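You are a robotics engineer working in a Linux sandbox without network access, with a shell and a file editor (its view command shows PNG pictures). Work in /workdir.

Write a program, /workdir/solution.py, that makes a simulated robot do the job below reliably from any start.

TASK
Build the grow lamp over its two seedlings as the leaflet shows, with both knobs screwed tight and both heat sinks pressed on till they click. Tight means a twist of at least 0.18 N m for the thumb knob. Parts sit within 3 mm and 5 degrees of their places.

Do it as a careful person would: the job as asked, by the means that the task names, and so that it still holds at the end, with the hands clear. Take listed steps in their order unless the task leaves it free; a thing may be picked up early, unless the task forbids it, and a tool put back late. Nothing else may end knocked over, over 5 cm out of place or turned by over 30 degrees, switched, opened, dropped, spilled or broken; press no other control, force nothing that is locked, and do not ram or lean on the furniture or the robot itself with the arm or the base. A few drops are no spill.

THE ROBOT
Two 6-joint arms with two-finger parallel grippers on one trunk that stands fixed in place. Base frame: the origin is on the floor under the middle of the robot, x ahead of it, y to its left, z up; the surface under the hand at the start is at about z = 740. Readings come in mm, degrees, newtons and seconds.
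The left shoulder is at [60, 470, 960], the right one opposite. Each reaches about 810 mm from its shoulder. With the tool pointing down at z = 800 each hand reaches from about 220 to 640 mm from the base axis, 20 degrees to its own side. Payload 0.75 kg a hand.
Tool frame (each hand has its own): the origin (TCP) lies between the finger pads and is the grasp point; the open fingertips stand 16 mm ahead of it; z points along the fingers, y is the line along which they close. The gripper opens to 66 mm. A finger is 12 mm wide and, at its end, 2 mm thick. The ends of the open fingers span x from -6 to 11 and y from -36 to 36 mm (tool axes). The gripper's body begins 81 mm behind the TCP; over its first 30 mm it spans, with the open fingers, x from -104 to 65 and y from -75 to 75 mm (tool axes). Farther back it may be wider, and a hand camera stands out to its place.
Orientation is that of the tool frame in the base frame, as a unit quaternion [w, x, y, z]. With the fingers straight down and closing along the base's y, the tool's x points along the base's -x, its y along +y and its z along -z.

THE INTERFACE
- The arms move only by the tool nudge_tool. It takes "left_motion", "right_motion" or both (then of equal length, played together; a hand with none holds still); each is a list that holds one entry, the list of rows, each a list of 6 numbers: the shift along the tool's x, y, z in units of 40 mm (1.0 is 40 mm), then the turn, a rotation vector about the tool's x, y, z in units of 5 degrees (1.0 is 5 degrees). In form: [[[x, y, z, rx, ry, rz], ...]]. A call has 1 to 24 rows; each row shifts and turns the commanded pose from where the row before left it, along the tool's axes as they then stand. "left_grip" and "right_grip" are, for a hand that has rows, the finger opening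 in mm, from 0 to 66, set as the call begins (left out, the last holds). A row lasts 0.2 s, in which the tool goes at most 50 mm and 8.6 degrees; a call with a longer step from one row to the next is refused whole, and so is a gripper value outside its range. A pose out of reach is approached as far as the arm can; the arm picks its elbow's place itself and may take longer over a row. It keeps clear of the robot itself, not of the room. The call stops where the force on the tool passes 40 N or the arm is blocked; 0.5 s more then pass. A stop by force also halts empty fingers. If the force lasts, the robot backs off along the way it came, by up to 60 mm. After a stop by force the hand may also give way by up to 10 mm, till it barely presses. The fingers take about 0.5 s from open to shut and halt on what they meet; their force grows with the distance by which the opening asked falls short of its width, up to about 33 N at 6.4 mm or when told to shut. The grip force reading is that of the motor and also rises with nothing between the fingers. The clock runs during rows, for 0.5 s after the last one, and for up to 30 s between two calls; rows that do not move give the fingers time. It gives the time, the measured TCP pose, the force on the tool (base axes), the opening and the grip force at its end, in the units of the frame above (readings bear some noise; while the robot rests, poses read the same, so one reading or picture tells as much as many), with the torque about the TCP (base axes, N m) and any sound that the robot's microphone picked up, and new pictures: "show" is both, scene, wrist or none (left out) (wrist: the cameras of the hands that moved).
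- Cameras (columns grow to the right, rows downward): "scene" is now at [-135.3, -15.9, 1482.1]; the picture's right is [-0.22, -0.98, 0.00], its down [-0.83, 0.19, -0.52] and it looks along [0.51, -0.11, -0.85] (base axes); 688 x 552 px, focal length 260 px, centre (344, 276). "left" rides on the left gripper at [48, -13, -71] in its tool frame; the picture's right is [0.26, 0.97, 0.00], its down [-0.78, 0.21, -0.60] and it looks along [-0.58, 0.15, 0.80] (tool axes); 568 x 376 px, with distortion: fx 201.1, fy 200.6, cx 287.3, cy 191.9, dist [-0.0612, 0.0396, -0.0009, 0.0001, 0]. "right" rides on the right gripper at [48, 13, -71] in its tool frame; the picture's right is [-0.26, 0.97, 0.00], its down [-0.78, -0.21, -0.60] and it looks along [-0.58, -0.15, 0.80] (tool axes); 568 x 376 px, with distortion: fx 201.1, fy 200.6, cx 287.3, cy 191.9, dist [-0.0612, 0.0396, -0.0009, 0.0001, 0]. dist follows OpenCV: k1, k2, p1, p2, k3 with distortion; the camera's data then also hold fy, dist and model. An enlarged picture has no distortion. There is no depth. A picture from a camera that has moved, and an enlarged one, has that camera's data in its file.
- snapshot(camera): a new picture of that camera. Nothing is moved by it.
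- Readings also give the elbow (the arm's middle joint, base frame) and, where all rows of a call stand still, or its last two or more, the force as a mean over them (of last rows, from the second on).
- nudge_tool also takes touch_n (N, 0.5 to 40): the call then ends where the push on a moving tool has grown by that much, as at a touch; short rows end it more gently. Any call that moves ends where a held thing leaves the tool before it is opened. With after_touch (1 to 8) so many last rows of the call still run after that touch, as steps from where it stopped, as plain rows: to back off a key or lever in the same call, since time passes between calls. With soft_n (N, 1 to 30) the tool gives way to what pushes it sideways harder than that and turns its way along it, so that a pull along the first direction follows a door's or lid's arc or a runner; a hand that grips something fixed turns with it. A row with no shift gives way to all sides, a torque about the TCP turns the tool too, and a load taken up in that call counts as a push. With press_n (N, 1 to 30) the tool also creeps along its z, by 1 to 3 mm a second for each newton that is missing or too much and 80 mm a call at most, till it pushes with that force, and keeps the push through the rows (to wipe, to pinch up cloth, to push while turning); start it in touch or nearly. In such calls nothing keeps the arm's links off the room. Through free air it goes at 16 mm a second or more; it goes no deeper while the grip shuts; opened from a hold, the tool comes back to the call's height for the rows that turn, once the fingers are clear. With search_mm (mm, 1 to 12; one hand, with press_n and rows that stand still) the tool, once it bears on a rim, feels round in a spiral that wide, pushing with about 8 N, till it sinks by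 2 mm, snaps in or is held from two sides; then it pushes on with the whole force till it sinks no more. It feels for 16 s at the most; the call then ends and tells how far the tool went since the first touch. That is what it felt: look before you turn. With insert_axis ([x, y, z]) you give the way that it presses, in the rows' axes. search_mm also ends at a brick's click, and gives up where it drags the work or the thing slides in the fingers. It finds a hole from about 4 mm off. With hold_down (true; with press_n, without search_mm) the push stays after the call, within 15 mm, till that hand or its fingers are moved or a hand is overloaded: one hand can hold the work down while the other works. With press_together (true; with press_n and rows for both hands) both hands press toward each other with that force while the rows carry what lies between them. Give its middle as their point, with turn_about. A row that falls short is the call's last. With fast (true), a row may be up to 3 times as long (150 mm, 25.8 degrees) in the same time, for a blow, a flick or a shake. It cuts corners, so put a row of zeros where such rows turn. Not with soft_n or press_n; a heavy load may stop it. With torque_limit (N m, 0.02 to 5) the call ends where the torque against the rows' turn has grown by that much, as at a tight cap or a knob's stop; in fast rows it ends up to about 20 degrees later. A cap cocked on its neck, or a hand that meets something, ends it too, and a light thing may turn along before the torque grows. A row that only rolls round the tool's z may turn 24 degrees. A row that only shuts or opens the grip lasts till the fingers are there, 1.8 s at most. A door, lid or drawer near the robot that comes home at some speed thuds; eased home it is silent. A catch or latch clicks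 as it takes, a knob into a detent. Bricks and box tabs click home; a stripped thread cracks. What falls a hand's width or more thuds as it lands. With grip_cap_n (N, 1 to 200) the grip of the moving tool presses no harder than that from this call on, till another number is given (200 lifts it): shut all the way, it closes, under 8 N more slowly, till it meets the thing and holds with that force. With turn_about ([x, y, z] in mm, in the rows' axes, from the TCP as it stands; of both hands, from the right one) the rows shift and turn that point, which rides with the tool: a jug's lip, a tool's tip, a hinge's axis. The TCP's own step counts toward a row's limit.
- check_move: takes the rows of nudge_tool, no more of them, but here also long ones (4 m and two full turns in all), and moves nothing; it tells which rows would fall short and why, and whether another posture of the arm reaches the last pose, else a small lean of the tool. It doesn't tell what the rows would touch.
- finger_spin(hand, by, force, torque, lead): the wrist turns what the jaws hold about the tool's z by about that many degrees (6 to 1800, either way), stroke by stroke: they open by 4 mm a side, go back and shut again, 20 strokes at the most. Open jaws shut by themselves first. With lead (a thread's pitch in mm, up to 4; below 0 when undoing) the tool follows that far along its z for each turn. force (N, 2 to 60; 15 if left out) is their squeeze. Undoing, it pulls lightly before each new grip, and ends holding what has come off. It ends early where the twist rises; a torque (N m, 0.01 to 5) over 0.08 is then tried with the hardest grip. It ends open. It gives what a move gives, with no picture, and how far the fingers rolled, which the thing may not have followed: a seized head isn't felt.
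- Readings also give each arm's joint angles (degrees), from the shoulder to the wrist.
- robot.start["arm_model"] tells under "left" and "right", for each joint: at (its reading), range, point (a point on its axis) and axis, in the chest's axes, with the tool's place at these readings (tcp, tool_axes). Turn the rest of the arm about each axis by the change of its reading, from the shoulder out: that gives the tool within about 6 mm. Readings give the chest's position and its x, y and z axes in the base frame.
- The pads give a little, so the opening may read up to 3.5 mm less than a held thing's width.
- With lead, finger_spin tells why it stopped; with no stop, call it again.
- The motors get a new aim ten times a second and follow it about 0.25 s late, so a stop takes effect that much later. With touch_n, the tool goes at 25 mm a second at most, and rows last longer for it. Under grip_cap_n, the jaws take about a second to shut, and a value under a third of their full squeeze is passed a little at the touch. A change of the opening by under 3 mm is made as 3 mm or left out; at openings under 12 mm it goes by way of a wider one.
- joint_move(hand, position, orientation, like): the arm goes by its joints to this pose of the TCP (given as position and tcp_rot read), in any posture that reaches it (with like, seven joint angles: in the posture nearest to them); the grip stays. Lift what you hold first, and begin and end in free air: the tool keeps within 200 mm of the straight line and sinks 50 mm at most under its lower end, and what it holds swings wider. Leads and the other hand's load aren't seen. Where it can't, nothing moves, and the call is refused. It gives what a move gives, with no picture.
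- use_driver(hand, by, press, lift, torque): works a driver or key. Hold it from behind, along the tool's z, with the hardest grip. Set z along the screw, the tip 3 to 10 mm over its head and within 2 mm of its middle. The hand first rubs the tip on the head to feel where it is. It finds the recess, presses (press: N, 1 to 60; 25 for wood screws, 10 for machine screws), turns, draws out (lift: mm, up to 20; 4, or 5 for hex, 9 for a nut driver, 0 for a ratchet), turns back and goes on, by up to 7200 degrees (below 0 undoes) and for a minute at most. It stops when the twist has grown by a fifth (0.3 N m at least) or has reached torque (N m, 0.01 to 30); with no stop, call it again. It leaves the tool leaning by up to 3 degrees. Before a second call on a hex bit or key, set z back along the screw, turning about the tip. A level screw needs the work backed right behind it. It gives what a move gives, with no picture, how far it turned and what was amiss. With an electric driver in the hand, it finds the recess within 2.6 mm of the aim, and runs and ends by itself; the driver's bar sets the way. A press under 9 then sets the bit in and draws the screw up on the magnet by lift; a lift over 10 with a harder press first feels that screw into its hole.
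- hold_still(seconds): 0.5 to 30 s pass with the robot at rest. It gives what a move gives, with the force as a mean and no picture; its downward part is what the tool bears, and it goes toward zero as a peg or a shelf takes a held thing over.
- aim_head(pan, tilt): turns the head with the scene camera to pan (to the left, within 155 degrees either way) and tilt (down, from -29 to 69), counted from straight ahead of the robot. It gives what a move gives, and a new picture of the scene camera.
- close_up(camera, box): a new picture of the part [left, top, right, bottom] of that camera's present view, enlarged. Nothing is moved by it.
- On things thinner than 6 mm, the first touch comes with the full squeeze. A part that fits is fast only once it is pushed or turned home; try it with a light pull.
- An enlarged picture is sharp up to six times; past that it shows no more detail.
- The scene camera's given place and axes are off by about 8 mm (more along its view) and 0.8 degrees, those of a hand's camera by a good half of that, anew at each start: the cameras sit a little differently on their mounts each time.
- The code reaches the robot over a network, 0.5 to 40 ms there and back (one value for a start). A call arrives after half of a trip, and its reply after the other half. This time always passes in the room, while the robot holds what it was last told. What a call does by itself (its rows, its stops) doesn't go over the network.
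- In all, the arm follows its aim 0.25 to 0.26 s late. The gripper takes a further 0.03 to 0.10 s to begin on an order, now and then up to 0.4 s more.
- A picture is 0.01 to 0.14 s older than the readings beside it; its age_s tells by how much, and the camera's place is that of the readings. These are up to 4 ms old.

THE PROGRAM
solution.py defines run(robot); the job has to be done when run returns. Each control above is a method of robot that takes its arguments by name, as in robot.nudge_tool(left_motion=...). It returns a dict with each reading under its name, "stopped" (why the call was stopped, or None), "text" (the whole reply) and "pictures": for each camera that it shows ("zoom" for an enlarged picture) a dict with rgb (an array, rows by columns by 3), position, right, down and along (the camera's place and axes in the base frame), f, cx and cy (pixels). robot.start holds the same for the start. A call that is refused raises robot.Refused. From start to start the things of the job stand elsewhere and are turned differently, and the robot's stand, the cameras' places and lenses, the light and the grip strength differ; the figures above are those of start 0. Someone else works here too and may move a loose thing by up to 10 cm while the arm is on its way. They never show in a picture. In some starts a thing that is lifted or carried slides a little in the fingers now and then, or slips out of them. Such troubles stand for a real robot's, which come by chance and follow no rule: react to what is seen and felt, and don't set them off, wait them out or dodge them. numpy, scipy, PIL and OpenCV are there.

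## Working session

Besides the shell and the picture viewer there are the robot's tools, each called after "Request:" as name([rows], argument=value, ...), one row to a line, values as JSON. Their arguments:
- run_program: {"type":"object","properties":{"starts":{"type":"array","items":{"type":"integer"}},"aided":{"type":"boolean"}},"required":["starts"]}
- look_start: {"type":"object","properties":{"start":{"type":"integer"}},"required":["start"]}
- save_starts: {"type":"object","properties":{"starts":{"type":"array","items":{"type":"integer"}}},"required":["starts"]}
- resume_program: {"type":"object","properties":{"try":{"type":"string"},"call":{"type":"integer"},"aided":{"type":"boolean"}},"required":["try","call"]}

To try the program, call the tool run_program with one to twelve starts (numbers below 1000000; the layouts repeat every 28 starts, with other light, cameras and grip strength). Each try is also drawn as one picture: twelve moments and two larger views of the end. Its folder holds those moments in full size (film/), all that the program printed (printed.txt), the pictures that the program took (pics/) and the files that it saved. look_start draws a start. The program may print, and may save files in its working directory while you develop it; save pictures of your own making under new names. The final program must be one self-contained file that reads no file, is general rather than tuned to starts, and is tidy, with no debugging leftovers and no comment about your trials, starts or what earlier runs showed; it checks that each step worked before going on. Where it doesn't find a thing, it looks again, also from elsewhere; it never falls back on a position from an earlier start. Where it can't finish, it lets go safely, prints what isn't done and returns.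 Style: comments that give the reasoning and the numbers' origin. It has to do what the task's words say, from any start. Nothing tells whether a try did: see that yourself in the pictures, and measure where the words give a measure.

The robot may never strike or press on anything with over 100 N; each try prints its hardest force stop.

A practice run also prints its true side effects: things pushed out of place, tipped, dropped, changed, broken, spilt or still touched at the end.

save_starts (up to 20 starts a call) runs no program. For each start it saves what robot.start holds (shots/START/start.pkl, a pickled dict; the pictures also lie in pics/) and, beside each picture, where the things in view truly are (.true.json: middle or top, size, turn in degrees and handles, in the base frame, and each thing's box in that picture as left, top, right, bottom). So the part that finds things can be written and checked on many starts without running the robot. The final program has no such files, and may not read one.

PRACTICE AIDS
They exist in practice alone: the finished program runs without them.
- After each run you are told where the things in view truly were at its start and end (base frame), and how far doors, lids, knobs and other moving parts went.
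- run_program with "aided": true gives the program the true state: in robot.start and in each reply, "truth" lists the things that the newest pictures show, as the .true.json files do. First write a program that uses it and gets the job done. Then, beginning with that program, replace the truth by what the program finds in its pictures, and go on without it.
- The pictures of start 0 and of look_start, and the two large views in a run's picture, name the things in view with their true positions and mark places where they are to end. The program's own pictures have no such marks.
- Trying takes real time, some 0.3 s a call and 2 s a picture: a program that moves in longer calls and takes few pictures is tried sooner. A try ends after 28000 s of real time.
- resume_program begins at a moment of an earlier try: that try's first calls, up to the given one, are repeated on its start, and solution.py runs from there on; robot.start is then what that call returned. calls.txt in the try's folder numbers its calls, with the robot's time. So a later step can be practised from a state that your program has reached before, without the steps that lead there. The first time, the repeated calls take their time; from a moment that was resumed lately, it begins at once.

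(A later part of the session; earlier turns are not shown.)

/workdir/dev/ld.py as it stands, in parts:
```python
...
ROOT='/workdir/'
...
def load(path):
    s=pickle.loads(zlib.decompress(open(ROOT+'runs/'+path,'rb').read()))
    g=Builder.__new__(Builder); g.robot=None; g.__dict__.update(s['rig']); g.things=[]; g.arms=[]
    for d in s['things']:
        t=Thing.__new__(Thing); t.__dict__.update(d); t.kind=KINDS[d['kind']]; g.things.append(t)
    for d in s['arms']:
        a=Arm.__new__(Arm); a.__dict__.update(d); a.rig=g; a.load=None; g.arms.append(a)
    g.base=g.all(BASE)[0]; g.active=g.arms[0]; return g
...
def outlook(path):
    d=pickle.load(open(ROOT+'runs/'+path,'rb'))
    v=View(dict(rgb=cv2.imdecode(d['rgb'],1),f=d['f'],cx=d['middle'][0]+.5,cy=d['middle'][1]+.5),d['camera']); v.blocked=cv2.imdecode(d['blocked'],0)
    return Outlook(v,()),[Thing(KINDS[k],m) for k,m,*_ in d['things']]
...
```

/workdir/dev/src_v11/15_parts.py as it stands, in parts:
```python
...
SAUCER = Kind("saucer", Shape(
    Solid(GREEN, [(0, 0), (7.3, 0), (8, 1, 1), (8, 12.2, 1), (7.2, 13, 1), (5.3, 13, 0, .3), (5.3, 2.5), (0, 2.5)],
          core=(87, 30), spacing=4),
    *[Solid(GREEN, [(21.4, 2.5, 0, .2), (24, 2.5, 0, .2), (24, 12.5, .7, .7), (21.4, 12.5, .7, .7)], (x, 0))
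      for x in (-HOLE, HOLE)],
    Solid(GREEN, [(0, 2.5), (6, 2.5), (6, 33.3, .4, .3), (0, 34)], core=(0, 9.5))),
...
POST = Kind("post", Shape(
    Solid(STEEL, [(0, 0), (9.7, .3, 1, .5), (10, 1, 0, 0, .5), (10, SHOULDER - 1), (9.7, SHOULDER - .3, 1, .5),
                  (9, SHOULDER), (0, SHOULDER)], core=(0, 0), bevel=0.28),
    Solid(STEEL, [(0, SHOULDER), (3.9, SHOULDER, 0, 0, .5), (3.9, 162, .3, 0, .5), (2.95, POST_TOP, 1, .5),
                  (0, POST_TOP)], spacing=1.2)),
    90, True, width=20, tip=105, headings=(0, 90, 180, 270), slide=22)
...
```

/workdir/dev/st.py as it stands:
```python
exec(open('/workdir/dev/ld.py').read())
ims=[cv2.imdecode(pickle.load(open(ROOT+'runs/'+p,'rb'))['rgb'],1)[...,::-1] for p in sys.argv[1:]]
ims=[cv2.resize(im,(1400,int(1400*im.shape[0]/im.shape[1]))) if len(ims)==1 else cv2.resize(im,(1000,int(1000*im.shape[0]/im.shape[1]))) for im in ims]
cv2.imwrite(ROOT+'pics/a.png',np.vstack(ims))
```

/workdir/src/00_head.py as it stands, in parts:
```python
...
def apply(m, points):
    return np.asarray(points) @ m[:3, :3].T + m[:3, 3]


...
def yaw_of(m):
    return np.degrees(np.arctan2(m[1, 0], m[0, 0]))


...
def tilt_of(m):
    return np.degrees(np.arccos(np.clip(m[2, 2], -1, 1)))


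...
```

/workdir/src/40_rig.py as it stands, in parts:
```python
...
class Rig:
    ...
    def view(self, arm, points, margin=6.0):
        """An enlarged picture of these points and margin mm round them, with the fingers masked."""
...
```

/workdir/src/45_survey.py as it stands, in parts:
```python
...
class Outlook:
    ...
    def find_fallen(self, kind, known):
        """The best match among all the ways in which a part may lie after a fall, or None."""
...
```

```bash
cd /workdir; cat src/10_shapes.py src/20_vision.py; cat dev/wrap.py dev/e_drop.py dev/ld.py build.sh
```

```text
# ---------------------------------------------------------------- shapes

# In Lab: the direction in which each colour differs from the table and the other parts.
BLACK, WHITE, GREEN, BLUE = (-1, 0, 0), (0.6, 0, -0.8), (-0.3, -0.95, 0), (-0.5, 0, -0.87)
PINK, CLAY, WOOD, STEEL = (0, 0.87, -0.5), (-0.45, 0.85, 0.25), (-0.7, 0.3, 0.65), (0, 0, 0)


class Edges:
    """Edge samples: place, direction, outward direction, expected colour step, weight."""

    def __init__(self, table):
        self.table = table
        self.at, self.along, self.out, self.hue = (table[:, i:i + 3] for i in (0, 3, 6, 9))
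        self.weight = table[:, 12]

    def only(self, keep):
        return Edges(self.table[keep])


class Solid:
    """A profile swept round an upright axis, or round a rectangle of half sizes core.

    The profile runs counter-clockwise in (radius, height). Each point carries the weight of its ring of
    edges where that is an outline and where it is a crease, and that of the side edges up to the next point.
    lobes is the height of eight waves round it; bevel is how much its rounded corners lack.
    """

    def __init__(self, hue, profile, at=(0, 0), core=None, spacing=2.5, lobes=0.0, bevel=0.0):
        self.hue, self.at, self.core = hue, np.array([*at, 0.0]), core
        self.spacing, self.lobes, self.bevel = spacing, lobes, bevel
        self.profile = np.array([[*point, 0, 0, 0][:5] for point in profile], float)
        self.corner = self.profile[:, :2].min(0) - 0.2
        cells = np.round((self.profile[:, :2] - self.corner) * 10).astype(np.int32)
        filled = cv2.fillPoly(np.zeros(cells.max(0)[::-1] + 3, np.uint8), [cells], 1)
        self.filled = cv2.erode(filled, np.ones((3, 3), np.uint8)) > 0
        self.hull = np.vstack([self.ring(r, z)[0] + self.at for r, z in self.profile[:, :2] if r > 0])

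    def radius(self, points):
        x, y = points[..., 0] - self.at[0], points[..., 1] - self.at[1]
        if self.core is None:
            return np.hypot(x, y) - (self.lobes and self.lobes * np.cos(8 * np.arctan2(y, x)))
        return np.maximum(np.maximum(np.abs(x) - self.core[0], np.abs(y) - self.core[1]), 0)

    def contains(self, points):
        rows, columns = self.filled.shape
        r = np.clip((np.maximum(self.radius(points), 0.2) - self.corner[0]) * 10 + 0.5, 0, columns - 1)
        z = np.clip((points[..., 2] - self.corner[1]) * 10 + 0.5, 0, rows - 1)
        return self.filled[z.astype(int), r.astype(int)]

    def ring(self, r, z):
        """Points round the solid and the level outward direction at each."""
        if self.core is None:
            angle = np.linspace(0, 2 * np.pi, max(12, int(2 * np.pi * r / self.spacing)), endpoint=False)
            out = np.column_stack([np.cos(angle), np.sin(angle), 0 * angle])
            points = (r + self.lobes * np.cos(8 * angle))[:, None] * out + z * UP
            out = np.cross(np.roll(points, -1, 0) - np.roll(points, 1, 0), UP) if self.lobes else out
            return points, out / norm(out, axis=1)[:, None]
        points, outs = [], []
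        for axis, sign in itertools.product((0, 1), (-1, 1)):
            half = self.core[1 - axis] + r
            count = max(3, int(2 * half / self.spacing))
            out = np.tile(sign * np.eye(3)[axis], (count, 1))
            points.append((self.core[axis] + r) * out + z * UP
                          + np.outer(np.linspace(-half, half, count + 2)[1:-1], np.eye(3)[1 - axis]))
            outs.append(out)
        return np.vstack(points), np.vstack(outs)

    def edges(self, eye):
        """Rows of edge samples that face the eye; an edge is an outline where only one of its faces does."""
        eye, rows = eye - self.at, [np.zeros((0, 13))]

        def add(points, along, first, second, outline, crease):
            facing = sum(((eye - points) * face).sum(1) > 0 for face in (first, second))
            weight = np.choose(facing, [0, outline, crease])
            rows.append(np.column_stack([points + self.at, along + 0 * points, first + second + 0 * points,
                                         np.outer(facing == 1, self.hue), weight])[weight > 0])

        run = np.roll(self.profile[:, :2], -1, 0) - self.profile[:, :2]
        normals = run[:, ::-1] * (1, -1) / norm(run, axis=1)[:, None]
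        for i, (r, z, outline, crease, side) in enumerate(self.profile):
            (nr, nz), (dr, dz) = normals[i], run[i]
            if outline or crease:
                points, out = self.ring(r, z)
                add(points, np.cross(UP, out), normals[i - 1, 0] * out + normals[i - 1, 1] * UP, nr * out + nz * UP,
                    outline, crease)
            if not side:
                continue
            part = np.linspace(0, 1, max(2, int(norm(run[i]) / self.spacing)) + 2)[1:-1, None]
            if self.core is not None:
                for sx, sy in itertools.product((-1, 1), (-1, 1)):
                    out = np.array([sx, sy, 0])
                    points = out * (*self.core, 0) + (r + part * dr - self.bevel) * out + (z + part * dz) * UP
                    add(points, dr * out + dz * UP, np.array([sx * nr, 0, nz]), np.array([0, sy * nr, nz]), side,
                        0.3 * side)
                continue
            grazing = (r - nz * (eye[2] - z) / nr) / np.hypot(*eye[:2])
            for sign in (-1, 1) if abs(grazing) < 0.9 else ():
                angle = np.arctan2(eye[1], eye[0]) + sign * np.arccos(grazing)
                out = np.array([np.cos(angle), np.sin(angle), 0])
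                row = np.r_[dr * out + dz * UP, nr * out + nz * UP, self.hue, side]
                rows.append(np.column_stack([self.at + (r + part * dr) * out + (z + part * dz) * UP,
                                             np.tile(row, (len(part), 1))]))
        return np.vstack(rows)


class Shape:
    """Solids with upright bores (x, y, radius) through them, posed by frame. The origin is the middle of the foot."""

    def __init__(self, *solids, bores=(), frame=np.eye(4)):
        self.solids, self.bores, self.frame = solids, bores, frame
        self.hull = apply(frame, np.vstack([solid.hull for solid in solids]))
        self.low, self.high = self.hull.min(0) - 0.5, self.hull.max(0) + 0.5

    def contains(self, points, hue=None):
        points, inside = apply(inv(self.frame), points), np.zeros(points.shape[:-1], bool)
        for solid in self.solids:
            if hue is None or solid.hue == hue:
                inside |= solid.contains(points)
        for x, y, r in self.bores:
            inside &= np.hypot(points[..., 0] - x, points[..., 1] - y) > r + 0.1
        return inside

    def hides(self, points, eye, hue=None, sign=1):
        """Whether the shape lies on the way from each point to the eye (sign -1: behind the point)."""
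        ray = sign * (eye - points) / norm(eye - points, axis=1)[:, None] + 1e-9
        ends = np.sort([(self.low - points) / ray, (self.high - points) / ray], axis=0)
        enter, leave = np.maximum(ends[0].max(1), 0.8), ends[1].min(1)
        hit = enter < leave
        depth = enter[hit, None] + np.outer((leave - enter)[hit], np.linspace(0, 1, 40) ** 1.5)
        hit[hit] = self.contains(points[hit, None] + depth[..., None] * ray[hit, None], hue).any(1)
        return hit

    def edges(self, eye):
        tables = []
        for solid in self.solids:
            edges = Edges(solid.edges(apply(inv(self.frame), eye)))
            edges.at[:] = apply(self.frame, edges.at)
            edges.along[:], edges.out[:] = edges.along @ self.frame[:3, :3].T, edges.out @ self.frame[:3, :3].T
            # An outline that lies over more of the same colour is only a crease.
            own = edges.hue.any(1) & self.hides(edges.at + 0.5 * edges.out, eye, solid.hue, -1)
            edges.hue[own] = 0
            edges.weight[own] *= 0.4
            tables.append(edges.table)
        edges = Edges(np.vstack(tables))
        return edges.only(~self.hides(edges.at + 0.1 * edges.out, eye))


# ---------------------------------------------------------------- pictures and outline fitting

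SEEN = 0.45  # the share of an outline that must lie on edges; a wrong match gets about 0.3


def camera_pose(picture):
    u, _, v = np.linalg.svd(np.column_stack([picture["right"], picture["down"], picture["along"]]))
    return pose(picture["position"], u @ v)


def jogged(m, step, frame):
    """The pose m moved by a step (shifts, turns) given in that frame of the part."""
    return m @ frame @ pose(step[:3], step[3:]) @ inv(frame)


class View:
    """An enlarged (so undistorted) picture, with the camera's pose and whatever blocks its sight."""

    def __init__(self, picture, camera):
        self.rgb = picture["rgb"]
        self.lab = cv2.cvtColor(self.rgb.astype(np.float32) / 255, cv2.COLOR_RGB2Lab)
        self.f = picture["f"]
        self.middle = np.array([picture["cx"], picture["cy"]]) - 0.5
        self.size = np.array(self.rgb.shape[1::-1])
        self.camera = camera
        self.blocked = np.zeros(self.rgb.shape[:2], np.uint8)

    def pixels(self, points, camera=None):
        seen = apply(inv(self.camera if camera is None else camera), points)
        return self.middle + self.f * seen[..., :2] / np.maximum(seen[..., 2:], 5.0)

    def block(self, corners):
        """Mark the picture of a convex body as not to be trusted."""
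        hull = cv2.convexHull(np.clip(self.pixels(corners), -2e4, 2e4).astype(np.int32))
        cv2.fillConvexPoly(self.blocked, hull, 1)

    def open_at(self, uv):
        x, y = np.clip(np.round(uv), 0, self.size - 1).astype(int).T
        return (uv > 3).all(1) & (uv < self.size - 4).all(1) & (self.blocked[y, x] == 0)

    def on_plane(self, uv, height):
        ray = self.camera[:3, :3] @ np.append((np.asarray(uv) - self.middle) / self.f, 1)
        return self.camera[:3, 3] + ray * (height - self.camera[2, 3]) / ray[2]

    def scale(self, point):
        """Pixels per mm at that point."""
        return self.f / max(apply(inv(self.camera), point)[2], 20.0)

    def outline(self, shape, m, others=()):
        """The edges of the shape at pose m that this view shows: samples, pixels, outward normals."""
        eye = self.camera[:3, 3]
        edges = shape.edges(apply(inv(m), eye))
        points = apply(m, edges.at)
        uv = self.pixels(points)
        keep = self.open_at(uv)
        for other, where in others:
            keep[keep] = ~other.hides(apply(inv(where), points[keep]), apply(inv(where), eye))
        edges, points, uv = edges.only(keep), points[keep], uv[keep]
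        along = self.pixels(points + 0.05 * edges.along @ m[:3, :3].T) - uv
        normal = along[:, ::-1] * (1, -1) / (norm(along, axis=1)[:, None] + 1e-9)
        outward = self.pixels(points + 0.05 * edges.out @ m[:3, :3].T) - uv
        return edges, uv, normal * np.where((normal * outward).sum(1) < 0, -1, 1)[:, None]

    def find_edges(self, edges, uv, normal, span):
        """Look span pixels either way along each normal; gives the offsets and strengths of the best steps."""
        steps = np.arange(-span - 2, span + 2.01, 0.5)
        profile = 0
        for aside in (-2, -1, 0, 1, 2):
            at = (uv + aside * normal[:, ::-1] * (1, -1))[:, None] + steps[:, None] * normal[:, None]
            profile = profile + cv2.remap(self.lab, at.astype(np.float32), None, cv2.INTER_LINEAR,
                                          borderMode=cv2.BORDER_REPLICATE) / 5
        change, steps = profile[:, :-4] - profile[:, 4:], steps[2:-2]
        # Against other things a part's colour says which way the step must go; a crease may go either way.
        strength = np.where(edges.hue.any(1)[:, None], np.maximum((change * edges.hue[:, None]).sum(2), 0),
                            norm(change, axis=2))
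        peak = np.zeros(strength.shape, bool)
        peak[:, 1:-1] = (strength[:, 1:-1] >= strength[:, 2:]) & (strength[:, 1:-1] > strength[:, :-2])
        best = np.clip((np.sqrt(strength) * peak * np.exp(-(steps / span) ** 2)).argmax(1), 1, len(steps) - 2)
        a, b, c = (strength[np.arange(len(uv)), best + k] for k in (-1, 0, 1))
        offset = steps[best] + 0.25 * np.clip((a - c) / np.minimum(a - 2 * b + c, -1e-6), -2, 2)
        return offset, b * peak[np.arange(len(uv)), best]

    def search(self, shape, m, extent, others=(), frame=np.eye(4), budget=5000):
        """Try a grid of poses within extent of m (steps as in jogged); gives the best score and pose."""
        edges, uv, normal = self.outline(shape, m, others)
        if len(uv) < 8:
            return 0.0, m
        few = slice(None, None, len(uv) // 160 + 1)
        edges, uv, normal, extent = edges.only(few), uv[few], normal[few], np.array(extent, float)
        # The grid is as fine as the budget allows, and the picture is blurred to match it.
        travel = extent * [np.percentile(norm(self.pixels(apply(jogged(m, d, frame), edges.at)) - uv, axis=1), 80)
                           for d in np.eye(6)]
        pitch = 1.5
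        while np.prod(2 * np.round(travel / pitch) + 1) > budget:
            pitch *= 1.15
        counts = np.round(travel / pitch).astype(int)
        grid = np.array(list(itertools.product(*[np.arange(-n, n + 1) / max(n, 1) for n in counts])))
        moves = grid * extent
        turned = apply(inv(frame), edges.at) @ Rotation.from_rotvec(-moves[:, 3:], degrees=True).as_matrix()
        shrink = max(1.0, pitch / 2)
        small = cv2.resize(cv2.GaussianBlur(self.lab, (0, 0), 0.45 * pitch), None, fx=1 / shrink, fy=1 / shrink)
        gx, gy = (cv2.Sobel(small, cv2.CV_32F, dx, 1 - dx) * pitch / shrink / 6 for dx in (1, 0))
        cells = np.clip((self.pixels(apply(m @ frame, turned + moves[:, None, :3])) + 0.5) / shrink, 0,
                        np.array(small.shape[1::-1]) - 1).astype(int)
        score = np.zeros(len(moves))
        for i, ((c, s), hue, weight) in enumerate(zip(normal, edges.hue, edges.weight)):
            x, y = gx[cells[:, i, 1], cells[:, i, 0]], gy[cells[:, i, 1], cells[:, i, 0]]
            step = np.maximum(-(c * x + s * y) @ hue, 0) if hue.any() else norm(c * x + s * y, axis=1)
            score += weight * np.tanh(np.maximum(step - norm(c * y - s * x, axis=1), 0) / 5)
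        score *= (1 - 0.03 * (grid ** 2).sum(1)) / (edges.weight.sum() + 3)
        best = jogged(m, moves[score.argmax()], frame)
        if pitch > 3.5:
            return self.search(shape, best, extent * np.minimum(1.7 / np.maximum(counts, 1), 0.7), others, frame)
        return score.max(), best


def edge_weights(edges, offset, strength, span):
    """Faint edges and those far off the outline count for little."""
    return edges.weight * np.clip(strength / 8, 0, 1) / (1 + (offset / (0.3 * span)) ** 2) ** 2


def fit(views, shape, start, freedom, spans=(2.5, 1.5, 1.0, 0.7), others=(), prior=None, frame=np.eye(4)):
    """Refine a pose till the shape's edges lie on those in the views.

    freedom is how far the pose may be from the prior (steps as in jogged), spans how far
< truncated lines 274-329 >
...one; pics=0
def P(*a): print('%4d %5.0f '%(DEV.n,DEV.t)+'  '*DEV.depth+' '.join(map(str,a)),file=DEV.out,flush=True)
def v6(m): return np.r_[m[:3,3],turn_of(m[:3,:3])]
def kname(shape): return next((n for n,k in KINDS.items() if k.shape is shape),'?')
def brief(x):
    if isinstance(x,Arm): return x.name[0].upper()
    if isinstance(x,Thing): return '%s%s'%(KEY[x.kind],x.at.round().astype(int))
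    if isinstance(x,Kind): return KEY.get(x,x.name)
    if isinstance(x,Place): return ('place' if x.carrier else 'spot')+str(x.pose[:3,3].round().astype(int))
    if isinstance(x,np.ndarray) and x.shape==(4,4): return str(x[:3,3].round(1))
    if isinstance(x,(tuple,list)): return '('+','.join(map(brief,x))+')'
    if isinstance(x,float): return '%.2f'%x
    return str(x)
def traced(cls,name,inline=False):
    f=getattr(cls,name)
    @functools.wraps(f)
    def w(self,*a,**k):
        if not inline: P(name,*map(brief,a))
        DEV.depth+=1
        try: r=f(self,*a,**k)
        except Trouble as e:
            if not hasattr(e,'told'): e.told=1; P('TROUBLE',e)
            raise
        finally: DEV.depth-=1
        if inline: P(name,*map(brief,a),'->',brief(r))
        elif r is False: P('-> False')
        return r
    setattr(cls,name,w)
_call=Rig.call
def call(self,name,**k):
    DEV.n+=1; r=_call(self,name,**k)
    if 'time' in r: DEV.t=r['time']
    if 'left_position' in r: DEV.last=r
    DEV.log.append((name,k,{a:b for a,b in r.items() if a not in('pictures','truth')},[(a.q.copy(),a.aim) for a in self.arms]))
    extra=[l for l in r.get('text','').split('\n') if re.search('heard|reach',l) and 'none' not in l.lower()]
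    if r.get('stopped') or extra: P('!!',name,r.get('stopped'),extra)
    return r
Rig.call=call
_fit=fit
def fit(views,shape,start,freedom,spans=(2.5,1.5,1.,.7),others=(),prior=None,frame=np.eye(4)):
    r=_fit(views,shape,start,freedom,spans,others,prior,frame); ref=getattr(DEV,'ref',None); ref=start if ref is None else ref
    i=len(DEV.fits); v=views[0]
    if hasattr(v,'tool'):
        P('fit#%d %s %.2f'%(i,kname(shape),r[1]),r[0][:3,3],'yaw %.1f tilt %.1f'%(yaw_of(r[0]),tilt_of(r[0])),'d',v6(inv(ref@frame)@r[0]@frame).round(1))
        DEV.fits.append(dict(n=DEV.n,png=cv2.imencode('.png',v.rgb)[1],blocked=cv2.imencode('.png',v.blocked)[1],f=v.f,middle=v.middle,camera=v.camera,tool=v.tool,kind=kname(shape),ref=ref,start=start,args=getattr(DEV,'args',None),freedom=freedom,others=[(kname(s),m) for s,m in others],frame=frame,result=r))
    return r
_locate=locate
def locate(views,shape,m,extent,*a,**k):
    DEV.ref=m; DEV.args=extent
    try: return _locate(views,shape,m,extent,*a,**k)
    finally: DEV.ref=DEV.args=None
_line,_glide,_grip=Arm.line,Arm.glide,Arm.grip
def rt(arm,e,at):
    u=at[:2]-arm.shoulder[:2]; u=u/norm(u); return np.array([e[:2]@u,e[1]*u[0]-e[0]*u[1],e[2]]).round(1)
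def line(self,goal,*a,**k):
    r=_line(self,goal,*a,**k); p=self.hold[:3,3] if self.load else np.zeros(3)
    if VERBOSE: P('line z%.1f'%goal[2,3],'err',rt(self,apply(self.tool,p)-apply(goal,p),goal[:3,3]),turn_of(self.tool[:3,:3]@goal[:3,:3].T).round(1),'F',DEV.last[self.name+'_force'],self.gap)
    return r
def glide(self,goal,point=(0,0,0),*a,**k):
    n=DEV.n; r=_glide(self,goal,point,*a,**k)
    if VERBOSE: P('glide %d'%(DEV.n-n),'err',rt(self,apply(self.tool,point)-apply(goal,point),goal[:3,3]),turn_of(self.tool[:3,:3]@goal[:3,:3].T).round(1))
    return r
def grip(self,*a,**k):
    r=_grip(self,*a,**k)
    if VERBOSE: P('grip',a,r,DEV.last[self.name+'_finger_force'])
    return r
Arm.line,Arm.glide,Arm.grip=line,glide,grip
for n_ in TRACED:
    if hasattr(Builder,n_): traced(Builder,n_)
for n_ in ('plan','sits','tap','plan_righting'): traced(Builder,n_,True)
def state(g):
    return dict(n=DEV.n,things=[{**t.__dict__,'kind':KEY[t.kind]} for t in g.things],done=list(DEV.done),
        rig={k:v for k,v in g.__dict__.items() if k not in('robot','arms','things','base','active','fallen','phantoms','sought') and not callable(v)},
        arms=[{**{k:v for k,v in a.__dict__.items() if k!='rig'},'lens':{**a.lens,'rgb':0*a.lens['rgb']},'load':g.things.index(a.load) if a.load else None} for a in g.arms])
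def checkpoint(g,tag):
    open('cp_%s.bin'%tag,'wb').write(zlib.compress(pickle.dumps(state(g)))); P('CHECKPOINT',tag,'call',DEV.n)
def restore(robot,s):
    g=Builder.__new__(Builder); g.robot=robot; g.__dict__.update(s['rig']); g.things=[]; g.arms=[]
    for d in s['things']:
        t=Thing.__new__(Thing); t.__dict__.update(d); t.kind=KINDS[d['kind']]; g.things.append(t)
    for d in s['arms']:
        a=Arm.__new__(Arm); a.__dict__.update(d); a.rig=g; a.load=None if d['load'] is None else g.things[d['load']]; g.arms.append(a)
    g.base=g.all(BASE)[0]; g.active=g.arms[0]; DEV.n=s['n']; DEV.replay=list(s['done']); DEV.done=list(s['done']); DEV.last=robot.start
    return g
_mount=Builder.mount
def mount(self,kind,*a,**k):
    if getattr(DEV,'replay',None): return self.things[DEV.replay.pop(0)]
    if len(DEV.done)>=STOP_AFTER: raise StopIteration
    t=_mount(self,kind,*a,**k); DEV.done.append(self.things.index(t)); checkpoint(self,len(DEV.done)); return t
Builder.mount=mount
def true_of(name,at):
    T=[t for t in DEV.last.get('truth') or [] if name in t['name']]
    t=min(T,key=lambda t:norm(np.array(t['centre'][:2])-at[:2]),default=None)
    return t and (t['centre'],t['yaw'],t['tilt'])
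def report(a,tag):
    r=DEV.last; P(tag,'tool',a.tool[:3,3],'yaw %.1f'%yaw_of(a.tool),'gap',a.gap,r[a.name+'_finger_force'],'F',r[a.name+'_force'],'T',r[a.name+'_torque'])
def said(r): P('TEXT',[l for l in r['text'].split('\n') if not re.match(r'(left|right|chest|head|time|truth)',l)])
def true_things(g):
    r=g.call('snapshot',camera='scene'); return r.get('truth') or []
def run(robot):
    DEV.out=open('out.txt','w'); DEV.n=0; DEV.fits=[]; DEV.done=[]; DEV.log=[]; DEV.depth=0; DEV.replay=None; t0=time.process_time()
    try:
        if STATE: g=restore(robot,pickle.loads(zlib.decompress(base64.b64decode(STATE))))
        else:
            g=Builder(robot); begin(g); checkpoint(g,0)
        DEV.g=g; experiment(g)
    except StopIteration: pass
    except Exception as e:
        P('END',traceback.format_exc() if not isinstance(e,Trouble) else e); print('FAILED',repr(e))
    finally:
        P('cpu %.0f'%(time.process_time()-t0)); pickle.dump(DEV.fits,open('fits.pkl','wb')); pickle.dump(DEV.log,open('log.pkl','wb')); DEV.out.close()
def begin(g):
    g.prepare(); P('base',v6(g.base.pose))
    for a in g.arms: P(a.name,a.zero,v6(a.mount@inv(a.nominal_mount)))
    cv2.imwrite('clutter.png',np.dstack([g.clutter-TABLE,g.ground().tops-TABLE,60*g.table]).clip(0,255).astype(np.uint8)[::-1,::-1])
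_take=Builder.take_stock
def take_stock(self,outlook):
    old=list(self.things); _take(self,outlook); DEV.pics+=1; v=outlook.view
    pickle.dump(dict(rgb=cv2.imencode('.png',v.rgb)[1],blocked=cv2.imencode('.png',v.blocked)[1],f=v.f,middle=v.middle,camera=v.camera,things=[(KEY[t.kind],t.pose,t.fitted,t in old) for t in self.things]),open('stock_%d.pkl'%DEV.pics,'wb'))
    P('stock#%d'%DEV.pics,'gone',brief([t for t in old if t not in self.things]),'new',brief([t for t in self.things if t not in old]),'missing',brief(self.missing()))
Builder.take_stock=take_stock
_align=Builder.align_head
def align_head(self,v,seen):
    _align(self,v,seen); pickle.dump(dict(rgb=cv2.imencode('.png',v.rgb)[1],blocked=cv2.imencode('.png',v.blocked)[1],f=v.f,middle=v.middle,camera=v.camera),open('first.pkl','wb'))
Builder.align_head=align_head
_sits=Builder.sits
def sits(self,arm,thing,place):
    r=_sits(self,arm,thing,place); miss=inv(place.pose)@thing.pose
    P('  miss',miss[:3,3].round(1),'tilt %.1f yaw %.1f'%(tilt_of(miss),wrap(yaw_of(miss),thing.kind.symmetry or 1)),'true',true_of(next(k for k,v in NAMES.items() if v is thing.kind.proper),thing.at)); return r
Builder.sits=sits
_follow=Arm.follow
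def follow(self,path,pace=30.,learn=.6,**k):
    r=_follow(self,path,pace,learn,**k); f=sys._getframe(1)
    if f.f_code.co_name=='press': report(self,'  push %d'%f.f_locals['force'])
    if f.f_code.co_name=='stroke' and not learn:
        L=f.f_locals; P('  piece %d of %d'%(L['angle']+L['step'],L['knob'].turned+L['step']),'twist %.2f'%(10.4*self.sign*np.radians(self.plan-self.q)[5]),'T %.2f'%DEV.last[self.name+'_torque'][2],'err',(self.tool-self.true_pose(self.plan))[:3,3].round(1),self.gap)
    return r
Arm.follow=follow
def experiment(g):
    try: g.build()
    finally: g.withdraw(); P('doubts',g.doubts); print('doubts',g.doubts,'fitted',sum(t.fitted for t in g.things))
# forced drops early in a carry, as the natural ones come; run aided so that the log shows where the part truly landed
DROP={SAUCER:.5,POT:1,POST:1,BAR:1}; UNTIL=6
_carry,_send,_recover=Builder.carry,Arm.send,Builder.recover
class D: armed=None; count={}; rng=None; last=None
def carry(self,thing,arm,grip,place,end):
    key=(thing.kind,len(DEV.done)); D.rng=D.rng or np.random.default_rng(int(self.base.at[0]*1000))
    D.armed=(key,thing) if key not in D.count and D.rng.random()<DROP.get(thing.kind,0) else None
    if not D.armed: D.count[key]=0
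    try: return _carry(self,thing,arm,grip,place,end)
    finally: D.armed=None
Builder.carry=carry
def send(self,aims,**k):
    if D.armed and self.load is D.armed[1] and len(aims)>9 and 'travel' in [sys._getframe(i).f_code.co_name for i in (2,3)]:
        D.count[D.armed[0]]=1; D.armed=None; n=int(D.rng.integers(5,min(10,len(aims)-2))); load=self.load
        _send(self,aims[:n],**k); self.load=None; self.opening=min(66.,self.gap+10); at=load.at.copy()
        _send(self,aims[n:n+2],**k); self.grip(0,rows=4); self.load=load; self.plan=self.q; self.correct(0)
        self.way=0*self.way; self.follow([self.q],None,0) if not self.lost_load() else None
        P('DROPPED',load.kind.name,at.round()); D.last=load.kind
        raise Trouble('forced drop')
    return _send(self,aims,**k)
Arm.send=send
def recover(self):
    _recover(self)
    if D.last:
        name=next(k for k,v in NAMES.items() if v is D.last); D.last=None
        P('LANDED',[(x['centre'],x['tilt']) for x in true_things(self) if x['name']==name],'thinks',brief(self.all(NAMES[name])))
Builder.recover=recover
def fasten(self,place): raise StopIteration
Builder.fasten=fasten
def experiment(g):
    global STOP_AFTER
    STOP_AFTER=UNTIL
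    try: g.build()
    finally: print('drops',sum(D.count.values()),'mounted',len(DEV.done))
import sys,pickle,glob,zlib,json,time
ROOT='/workdir/'
exec(''.join(open(f).read() for f in sorted(glob.glob(ROOT+'src/*.py'))))
np.set_printoptions(precision=1,suppress=True,linewidth=200)
KINDS={k.name:k for k in (BASE,SAUCER,BAR,POST,POT,SHADE,MODULE,KNOB,SINK,HOLDER)}
KINDS.update({'%s/%d'%(k.name,round(tilt_of(f.shape.frame))):f for k in list(KINDS.values()) for f in k.falls})
def load(path):
    s=pickle.loads(zlib.decompress(open(ROOT+'runs/'+path,'rb').read()))
    g=Builder.__new__(Builder); g.robot=None; g.__dict__.update(s['rig']); g.things=[]; g.arms=[]
    for d in s['things']:
        t=Thing.__new__(Thing); t.__dict__.update(d); t.kind=KINDS[d['kind']]; g.things.append(t)
    for d in s['arms']:
        a=Arm.__new__(Arm); a.__dict__.update(d); a.rig=g; a.load=None; g.arms.append(a)
    g.base=g.all(BASE)[0]; g.active=g.arms[0]; return g
def mapimg(g,name='a',pts=None):
    t=g.ground().tops; im=np.dstack([g.clutter-TABLE,t-TABLE,60*g.table]).clip(0,255).astype(np.uint8)*1
    im=cv2.convertScaleAbs(im,alpha=1.6)
    if pts is not None: im[tuple(cells_of(pts).T)]=(0,255,255)
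    cv2.imwrite(ROOT+'pics/%s.png'%name,cv2.resize(im[::-1,::-1][40:,80:-80],None,fx=2,fy=2,interpolation=cv2.INTER_NEAREST))
def outlook(path):
    d=pickle.load(open(ROOT+'runs/'+path,'rb'))
    v=View(dict(rgb=cv2.imdecode(d['rgb'],1),f=d['f'],cx=d['middle'][0]+.5,cy=d['middle'][1]+.5),d['camera']); v.blocked=cv2.imdecode(d['blocked'],0)
    return Outlook(v,()),[Thing(KINDS[k],m) for k,m,*_ in d['things']]
NAMES={'lamp base':BASE,'pot saucer':SAUCER,'lamp bar':BAR,'square post':POST,'seedling pot':POT,'lamp shade':SHADE,'light module':MODULE,'thumb knob':KNOB,'heat sink':SINK,'post holder':HOLDER}
def truth(n):
    T=json.load(open(ROOT+'shots/%d/pics/000_scene.true.json'%(n%28)))['things']
    T=[Thing(NAMES[t['name']],upright((*t['centre'][:2],t['foot_top_z'][0]),t['yaw'])) for t in T if t['name'] in NAMES]
    P=[t for t in T if t.kind is POST]
    if len(P)==2 and not any(t.kind is HOLDER for t in T):
        d=P[1].at-P[0].at; T.append(Thing(HOLDER,upright((*(P[0].at+d/2)[:2],TABLE),np.degrees(np.arctan2(d[1],d[0]))-90)))
    return T
def view_of(path):
    d=pickle.load(open(ROOT+'runs/'+path,'rb'))
    v=View(dict(rgb=cv2.imdecode(d['rgb'],1),f=d['f'],cx=d['middle'][0]+.5,cy=d['middle'][1]+.5),d['camera']); v.blocked=cv2.imdecode(d['blocked'],0); return v
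def head_views():
    """start number -> a function giving the raw head view"""
    r={}
    for f in sorted(glob.glob(ROOT+'runs/02[0-5]_start*/stock_1.pkl')+glob.glob(ROOT+'runs/019_start*/stock_1.pkl')): r[int(f.split('start')[1].split('/')[0])]=lambda f=f:view_of(f[len(ROOT)+5:])
    for f in sorted(glob.glob(ROOT+'runs/*_start*/first.pkl')): r[int(f.split('start')[1].split('/')[0])]=lambda f=f:view_of(f[len(ROOT)+5:])
    def old(f):
        pics=pickle.load(open(f,'rb'))['pics']
        for p in pics: p['rgb']=cv2.imdecode(p['rgb'],1)
        F=1100.; pics=[p for p in pics if p['f']>600 and norm(np.array(p['position'])-pics[0]['position'])<1]
        low=np.min([-F/p['f']*np.array([p['cx'],p['cy']]) for p in pics],0); high=np.max([F/p['f']*(np.array(p['rgb'].shape[1::-1])-[p['cx'],p['cy']]) for p in pics],0)
        rgb=np.zeros((*np.ceil(high-low).astype(int)[::-1],3),np.uint8)
        for p in pics:
            k=F/p['f']; o=-low-.5-k*(np.array([p['cx'],p['cy']])-.5)
            cv2.warpAffine(p['rgb'],np.array([[k,0,o[0]],[0,k,o[1]]]),rgb.shape[1::-1],rgb,borderMode=cv2.BORDER_TRANSPARENT)
        return View(dict(pics[0],rgb=rgb,f=F,cx=-low[0],cy=-low[1]),camera_pose(pics[0]))
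    for f in sorted(glob.glob(ROOT+'runs/018_start*/survey.pkl')): r[int(f.split('start')[1].split('/')[0])]=lambda f=f:old(f)
    return r
def bare_rig():
    g=Builder.__new__(Builder); g.arms=[]; g.things=[]; return g
#!/bin/bash
# build.sh [final] | [-s checkpoint.bin] [-n stop_after] [-q] [extra.py]
cd /workdir
if [ "$1" = final ]; then cat src/*.py > solution.py; exit; fi
S=""; N=99; V=True; X=""
while [ $# -gt 0 ]; do case $1 in -s) S=$(base64 -w0 $2); python3 -c "import pickle,zlib;print('resume at call',pickle.loads(zlib.decompress(open('$2','rb').read()))['n'])"; shift;; -n) N=$2; shift;; -q) V=False;; *) X=$1;; esac; shift; done
{ cat src/*.py; echo; echo "STATE='$S'; STOP_AFTER=$N; VERBOSE=$V; TRACED='mount pick put let_go calibrate screw stroke press straighten drag make_room set_aside open_up recover survey find_lamp move_lamp forget'.split()"; cat dev/wrap.py $X; } > solution.py
python3 -c "exec(open('solution.py').read())"
```

```bash
cd /workdir; sed -n 125,175p src/20_vision.py; cat > dev/ff.py <<'E'
import sys; sys.path.insert(0,'/workdir/dev')
from ld import *
cases=[('038_start78',3,SAUCER,(432,86,778)),('038_start81',3,SAUCER,(488,-101,777)),('038_start79',3,SAUCER,(357,50,767)),('035_start65',14,POST,(495,199,782))]
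import os
for run_,first,kind,true in cases:
    for n in range(first,first+7):
        p='%s/stock_%d.pkl'%(run_,n)
        if not os.path.exists(ROOT+'runs/'+p): break
        o,things=outlook(p); d=pickle.load(open(ROOT+'runs/'+p,'rb'))
        known=[t for t,(k,m,f,old) in zip(things,d['things']) if (old or t.kind.proper is not kind) and not (t.kind.proper is kind and kind is SAUCER)]
        t0=time.time(); r=o.find_fallen(kind,known)
        print(p,'cam',o.view.camera[:3,3].round(),'true',true,'->',r and (r.kind.name,round(tilt_of(r.kind.shape.frame)),apply(r.pose,(0,0,r.kind.height/2)).round(),round(tilt_of(r.pose)),round(yaw_of(r.pose))),'%.1fs'%(time.time()-t0))
E
export OMP_NUM_THREADS=1; python3 dev/ff.py
```

```text
    freedom is how far the pose may be from the prior (steps as in jogged), spans how far
    edges are sought in each round (mm). Gives the pose, the matched share of the outline and the covariance.
    """
    m, prior, stiffness = start, start if prior is None else prior, np.diag(1 / np.square(freedom, dtype=float))
    for span_mm in spans:
        found = []
        for view in views:
            edges, uv, normal = view.outline(shape, m, others)
            if len(uv):
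                span = max(2.0, span_mm * view.scale(m[:3, 3]))
                offset, strength = view.find_edges(edges, uv, normal, span)
                found.append((view, edges, uv + offset[:, None] * normal, normal, strength, span))
        if not found:
            return m, 0.0, inv(stiffness)
        for _ in range(3):
            drift = inv(prior @ frame) @ m @ frame
            lhs, rhs = stiffness.copy(), -stiffness @ np.r_[drift[:3, 3], turn_of(drift[:3, :3])]
            matched = total = 0
            for view, edges, target, normal, strength, span in found:
                miss = [((view.pixels(apply(jogged(m, d, frame), edges.at)) - target) * normal).sum(1)
                        for d in np.vstack([np.zeros(6), 0.01 * np.eye(6)])]
                slope = (np.column_stack(miss[1:]) - miss[0][:, None]) / 0.01
                # Neighbouring samples err alike, so each is taken as good to half a search span only.
                weight = edge_weights(edges, miss[0], strength, span) / (0.5 * span) ** 2
                lhs += slope.T @ (weight[:, None] * slope)
                rhs -= slope.T @ (weight * miss[0])
                matched += edges.weight[(np.abs(miss[0]) < 0.55 * span) & (strength > 2.5)].sum()
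                total += edges.weight.sum()
            step = np.linalg.solve(lhs, rhs)
            m, share = jogged(m, step, frame), matched / (total + 3)
    return m, share, inv(lhs)



def locate(views, shape, m, extent, freedom, others=(), frame=np.eye(4)):
    """Search the first view within extent of m, then fit in all; gives what fit gives."""
    count = int(np.ceil(extent[5] / 12))  # the outline is worked out anew every 24 degrees
    yaws = (np.arange(count) * 2 + 1 - count) * extent[5] / count if count else [0]
    extent = (*extent[:5], extent[5] / max(count, 1))
    _, start = max((views[0].search(shape, jogged(m, (0, 0, 0, 0, 0, yaw), frame), extent, others, frame)
                    for yaw in yaws), key=lambda found: found[0])
    # The prior keeps the height and tilt that are expected, at the place and turn that were found.
    drift = inv(m @ frame) @ start @ frame
    prior = jogged(m, (*drift[:2, 3], 0, 0, 0, yaw_of(drift)), frame)
    pixel = 1 / views[0].scale(start[:3, 3])
    return fit(views, shape, start, freedom, np.maximum((1.6, 1.1, 0.7, 0.6), np.array((6, 4, 3, 2.5)) * pixel),
               others, prior, frame)
038_start78/stock_3.pkl cam [-127.   -1. 1509.] true (432, 86, 778) -> ('saucer', 0, array([432.,  85., 779.]), 1, 88) 3.3s
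038_start78/stock_4.pkl cam [ 443.  178. 1041.] true (432, 86, 778) -> ('saucer', 0, array([432.,  84., 778.]), 1, 88) 2.2s
038_start78/stock_5.pkl cam [419. -59. 989.] true (432, 86, 778) -> None 3.0s
038_start78/stock_6.pkl cam [ 283.  146. 1072.] true (432, 86, 778) -> ('saucer', 0, array([433.,  86., 776.]), 1, 88) 1.6s
038_start78/stock_7.pkl cam [ 262.  -31. 1037.] true (432, 86, 778) -> ('saucer', 0, array([434.,  87., 776.]), 3, 88) 1.3s
038_start78/stock_8.pkl cam [ 503.  367. 1071.] true (432, 86, 778) -> None 2.7s
038_start78/stock_9.pkl cam [ 445. -238. 1037.] true (432, 86, 778) -> None 0.8s
038_start81/stock_3.pkl cam [-129.    2. 1503.] true (488, -101, 777) -> ('saucer', 0, array([ 487., -102.,  778.]), 29, 88) 2.8s
038_start81/stock_4.pkl cam [ 436. -226. 1032.] true (488, -101, 777) -> ('saucer', 0, array([ 489., -103.,  778.]), 31, 88) 2.5s
038_start81/stock_5.pkl cam [416.  15. 984.] true (488, -101, 777) -> None 3.5s
038_start81/stock_6.pkl cam [ 277. -202. 1063.] true (488, -101, 777) -> ('saucer', 0, array([ 487., -102.,  778.]), 30, 88) 2.1s
038_start81/stock_7.pkl cam [ 259.  -15. 1034.] true (488, -101, 777) -> None 3.2s
038_start81/stock_8.pkl cam [ 436.  193. 1034.] true (488, -101, 777) -> ('saucer', 0, array([486., -96., 779.]), 30, 88) 2.3s
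038_start81/stock_9.pkl cam [417. -47. 982.] true (488, -101, 777) -> None 1.3s
038_start79/stock_3.pkl cam [-119.   -6. 1495.] true (357, 50, 767) -> None 7.7s
038_start79/stock_4.pkl cam [ 288.   89. 1062.] true (357, 50, 767) -> ('saucer', 0, array([357.,  48., 769.]), 17, 91) 2.3s
038_start79/stock_5.pkl cam [-119.   -6. 1495.] true (357, 50, 767) -> None 7.8s
038_start79/stock_6.pkl cam [ 288.   88. 1063.] true (357, 50, 767) -> ('saucer', 0, array([357.,  48., 769.]), 17, 91) 2.3s
038_start79/stock_7.pkl cam [-119.   -6. 1495.] true (357, 50, 767) -> ('saucer', 0, array([354.,  43., 757.]), 0, 98) 0.7s
038_start79/stock_8.pkl cam [-119.   -6. 1495.] true (357, 50, 767) -> ('saucer', 0, array([354.,  43., 757.]), 0, 98) 0.7s
035_start65/stock_14.pkl cam [-119.    3. 1502.] true (495, 199, 782) -> None 68.1s
035_start65/stock_15.pkl cam [ 474.  391. 1041.] true (495, 199, 782) -> None 36.3s
035_start65/stock_16.pkl cam [ 491.  182. 1040.] true (495, 199, 782) -> None 44.4s
035_start65/stock_17.pkl cam [464. -41. 982.] true (495, 199, 782) -> None 44.7s
035_start65/stock_18.pkl cam [ 312.  387. 1129.] true (495, 199, 782) -> ('post', 0, array([547., 340., 832.]), 0, 71) 36.3s
035_start65/stock_19.pkl cam [ 330.  151. 1070.] true (495, 199, 782) -> None 20.8s
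035_start65/stock_20.pkl cam [ 306.  -18. 1036.] true (495, 199, 782) -> ('post', 90, array([739., -27., 750.]), 0, -82) 25.4s
```

```bash
cd /workdir; python3 dev/st.py 035_start65/stock_14.pkl; grep -v 'fit#' runs/035_start65/out.txt | grep -E 'stock#|TROUBLE|mount|END' | grep -v 'gone () new ()' | cut -c1-220 | tail -30
```

```text
 561  1406       stock#94 gone () new (post holder[574 329 740]) missing (post,light module)
 563  1439       stock#95 gone () new (post[611 318 750]) missing (light module)
 593  1504       stock#104 gone () new (post holder[574 330 740]) missing (post,light module)
 595  1537       stock#105 gone () new (post[612 318 750]) missing (light module)
 625  1601       stock#114 gone () new (post holder[574 330 740]) missing (post,light module)
 627  1635       stock#115 gone () new (post[612 318 750]) missing (light module)
 657  1699       stock#124 gone () new (post holder[574 330 740]) missing (post,light module)
 659  1733       stock#125 gone () new (post[613 318 750]) missing (light module)
 689  1797       stock#134 gone () new (post holder[574 330 740]) missing (post,light module)
 691  1831       stock#135 gone () new (post[612 318 750]) missing (light module)
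 723  1897       stock#144 gone () new (post holder[574 330 740]) missing (post,light module)
 725  1931       stock#145 gone () new (post[612 318 750]) missing (light module)
 755  1995       stock#154 gone () new (post holder[574 330 740]) missing (post,light module)
 757  2028       stock#155 gone () new (post[612 318 750]) missing (light module)
 787  2092       stock#164 gone () new (post holder[574 330 740]) missing (post,light module)
 789  2125       stock#165 gone () new (post[612 318 750]) missing (light module)
 819  2189       stock#174 gone () new (post holder[574 330 740]) missing (post,light module)
 821  2223       stock#175 gone () new (post[611 318 750]) missing (light module)
 851  2287       stock#184 gone () new (post holder[574 330 740]) missing (post,light module)
 853  2320       stock#185 gone () new (post[612 318 750]) missing (light module)
 883  2385       stock#194 gone () new (post holder[574 330 740]) missing (post,light module)
 885  2419       stock#195 gone () new (post[612 318 750]) missing (light module)
 915  2482       stock#204 gone () new (post holder[574 330 740]) missing (post,light module)
 917  2516       stock#205 gone () new (post[611 319 750]) missing (light module)
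 947  2580       stock#214 gone () new (post holder[574 330 740]) missing (post,light module)
 957  2668       stock#218 gone () new (post[611 319 750]) missing (light module)
 979  2714       stock#224 gone () new (post holder[574 330 740]) missing (post,light module)
 981  2747       stock#225 gone () new (post[612 318 750]) missing (light module)
1001  2801   TROUBLE the same step is tried over and over
1002  2806 END the same step is tried over and over
```

View /workdir/pics/a.png

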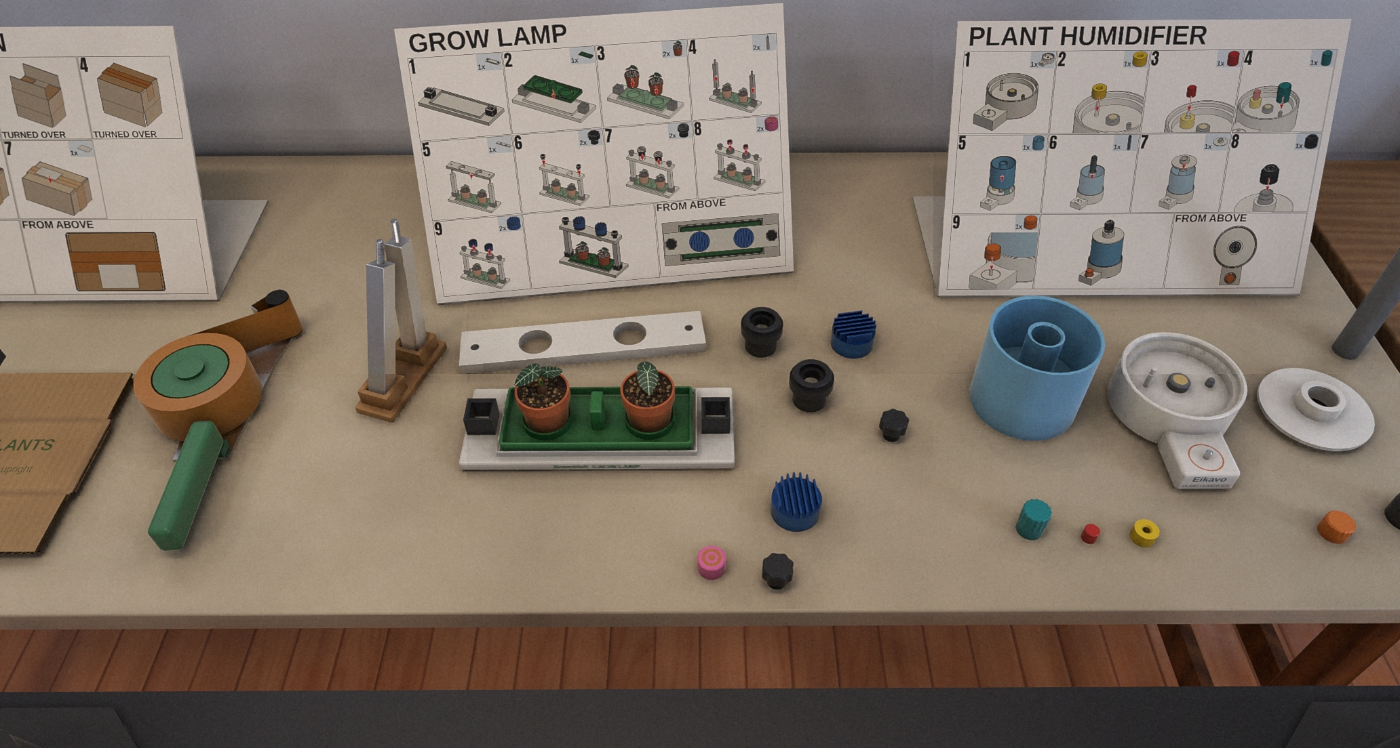

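```bash
cd /workdir; grep -v 'fit#' runs/035_start65/out.txt | grep -E 'stock#|TROUBLE|mount|END|pick|put' | grep -v 'gone () new ()' | cut -c1-200 | head -60
```

```text
   9     8 stock#1 gone () new (saucer[356  90 740],bar[610 122 740],post holder[553 316 740],post[581 304 750],post[520 325 750],pot[428 365 740],pot[339 278 740],heat sink[386 -89 740],heat sink[ 60
  49    96 stock#2 gone () new (saucer[373  99 740],bar[634 131 740],post holder[575 329 740],post[607 318 750],post[544 339 750],pot[448 379 740],pot[356 289 740],heat sink[403 -84 740],heat sink[ 62
  49    96 mount saucer place[501 110 754]
  49    96   pick L saucer[373  99 740] (270,0,0)
  57   118   put L place[501 110 754] (270,0,0)
  92   161       stock#3 gone () new (bar[625 137 740]) missing ()
  92   161 mount pot place[500 161 757]
  92   161   pick L pot[356 289 740] (330,0,0)
 100   177   put L place[500 161 757] (225,0,0)
 118   199 mount pot place[503  58 755]
 118   199   pick L pot[448 379 740] (30,5,0)
 125   212   put L place[503  58 755] (225,5,0)
 126   215     TROUBLE the pot slipped out of the fingers
 136   222       stock#4 gone (light module[377 413 740]) new (pot/81[347 301 740]) missing (light module)
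 159   287   pick L pot/81[347 301 740] (180,0,0)
 167   306   put L spot[360 180 740] (-179.69,nan,0)
 177   321   pick L pot/81[360 179 740] (0,-40,0)
 185   338   put L spot[ 360 -160  740] (0.10,nan,0)
 194   352   pick R pot[ 360 -161  740] (240,30,0)
 205   376   put R place[503  58 755] (315,30,0)
 224   402     pick R light module[465 -70 740] (45,0,0)
 231   417     put R spot[340   0 740] (60,0,0)
 242   428 mount post place[501 228 754]
 242   428   pick L post[607 318 750] (270,0,0)
 245   440   pick L post[544 339 750] (270,0,0)
 253   453   put L place[501 228 754] (270,0,0)
 254   455     TROUBLE the post slipped out of the fingers
 276   550       stock#18 gone () new (post[547 340 750]) missing (light module)
 288   587   pick L post[547 340 750] (270,0,0)
 298   597       stock#24 gone () new (post holder[575 330 740]) missing (post,light module)
 300   631       stock#25 gone () new (post/90[790 240 740]) missing (post,light module)
 302   648       stock#26 gone () new (post[603 326 750]) missing (light module)
 320   701   pick L post[603 326 750] (270,0,0)
 330   712       stock#34 gone () new (post holder[575 330 740]) missing (post,light module)
 340   794       stock#38 gone () new (post[603 326 750]) missing (light module)
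 352   827   pick L post[603 326 750] (270,0,0)
 359   841   put L place[501 228 754] (270,0,0)
 383   875     TROUBLE the post is not seen where it was put
 400   941       stock#46 gone () new (post[613 322 750]) missing (light module)
 420  1002   pick L post[613 322 750] (270,5,0)
 431  1016       stock#54 gone () new (post holder[574 330 740]) missing (post,light module)
 433  1049       stock#55 gone () new (post[612 318 750]) missing (light module)
 453  1103   pick L post[612 318 750] (270,5,0)
 463  1113       stock#64 gone () new (post holder[574 330 740]) missing (post,light module)
 465  1146       stock#65 gone () new (post[612 318 750]) missing (light module)
 485  1199   pick L post[612 318 750] (270,5,0)
 495  1210       stock#74 gone () new (post holder[574 330 740]) missing (post,light module)
 497  1242       stock#75 gone () new (post[612 318 750]) missing (light module)
 517  1296   pick L post[612 318 750] (270,5,0)
 519  1301   pick L post[629 308 750] (270,10,0)
 529  1308       stock#84 gone () new (post holder[574 329 740]) missing (post,light module)
 531  1342       stock#85 gone () new (post[612 318 750]) missing (light module)
 551  1395   pick L post[612 318 750] (270,5,0)
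 561  1406       stock#94 gone () new (post holder[574 329 740]) missing (post,light module)
 563  1439       stock#95 gone () new (post[611 318 750]) missing (light module)
 583  1494   pick L post[611 318 750] (270,5,0)
 593  1504       stock#104 gone () new (post holder[574 330 740]) missing (post,light module)
 595  1537       stock#105 gone () new (post[612 318 750]) missing (light module)
 615  1591   pick L post[612 318 750] (270,5,0)
 625  1601       stock#114 gone () new (post holder[574 330 740]) missing (post,light module)
```

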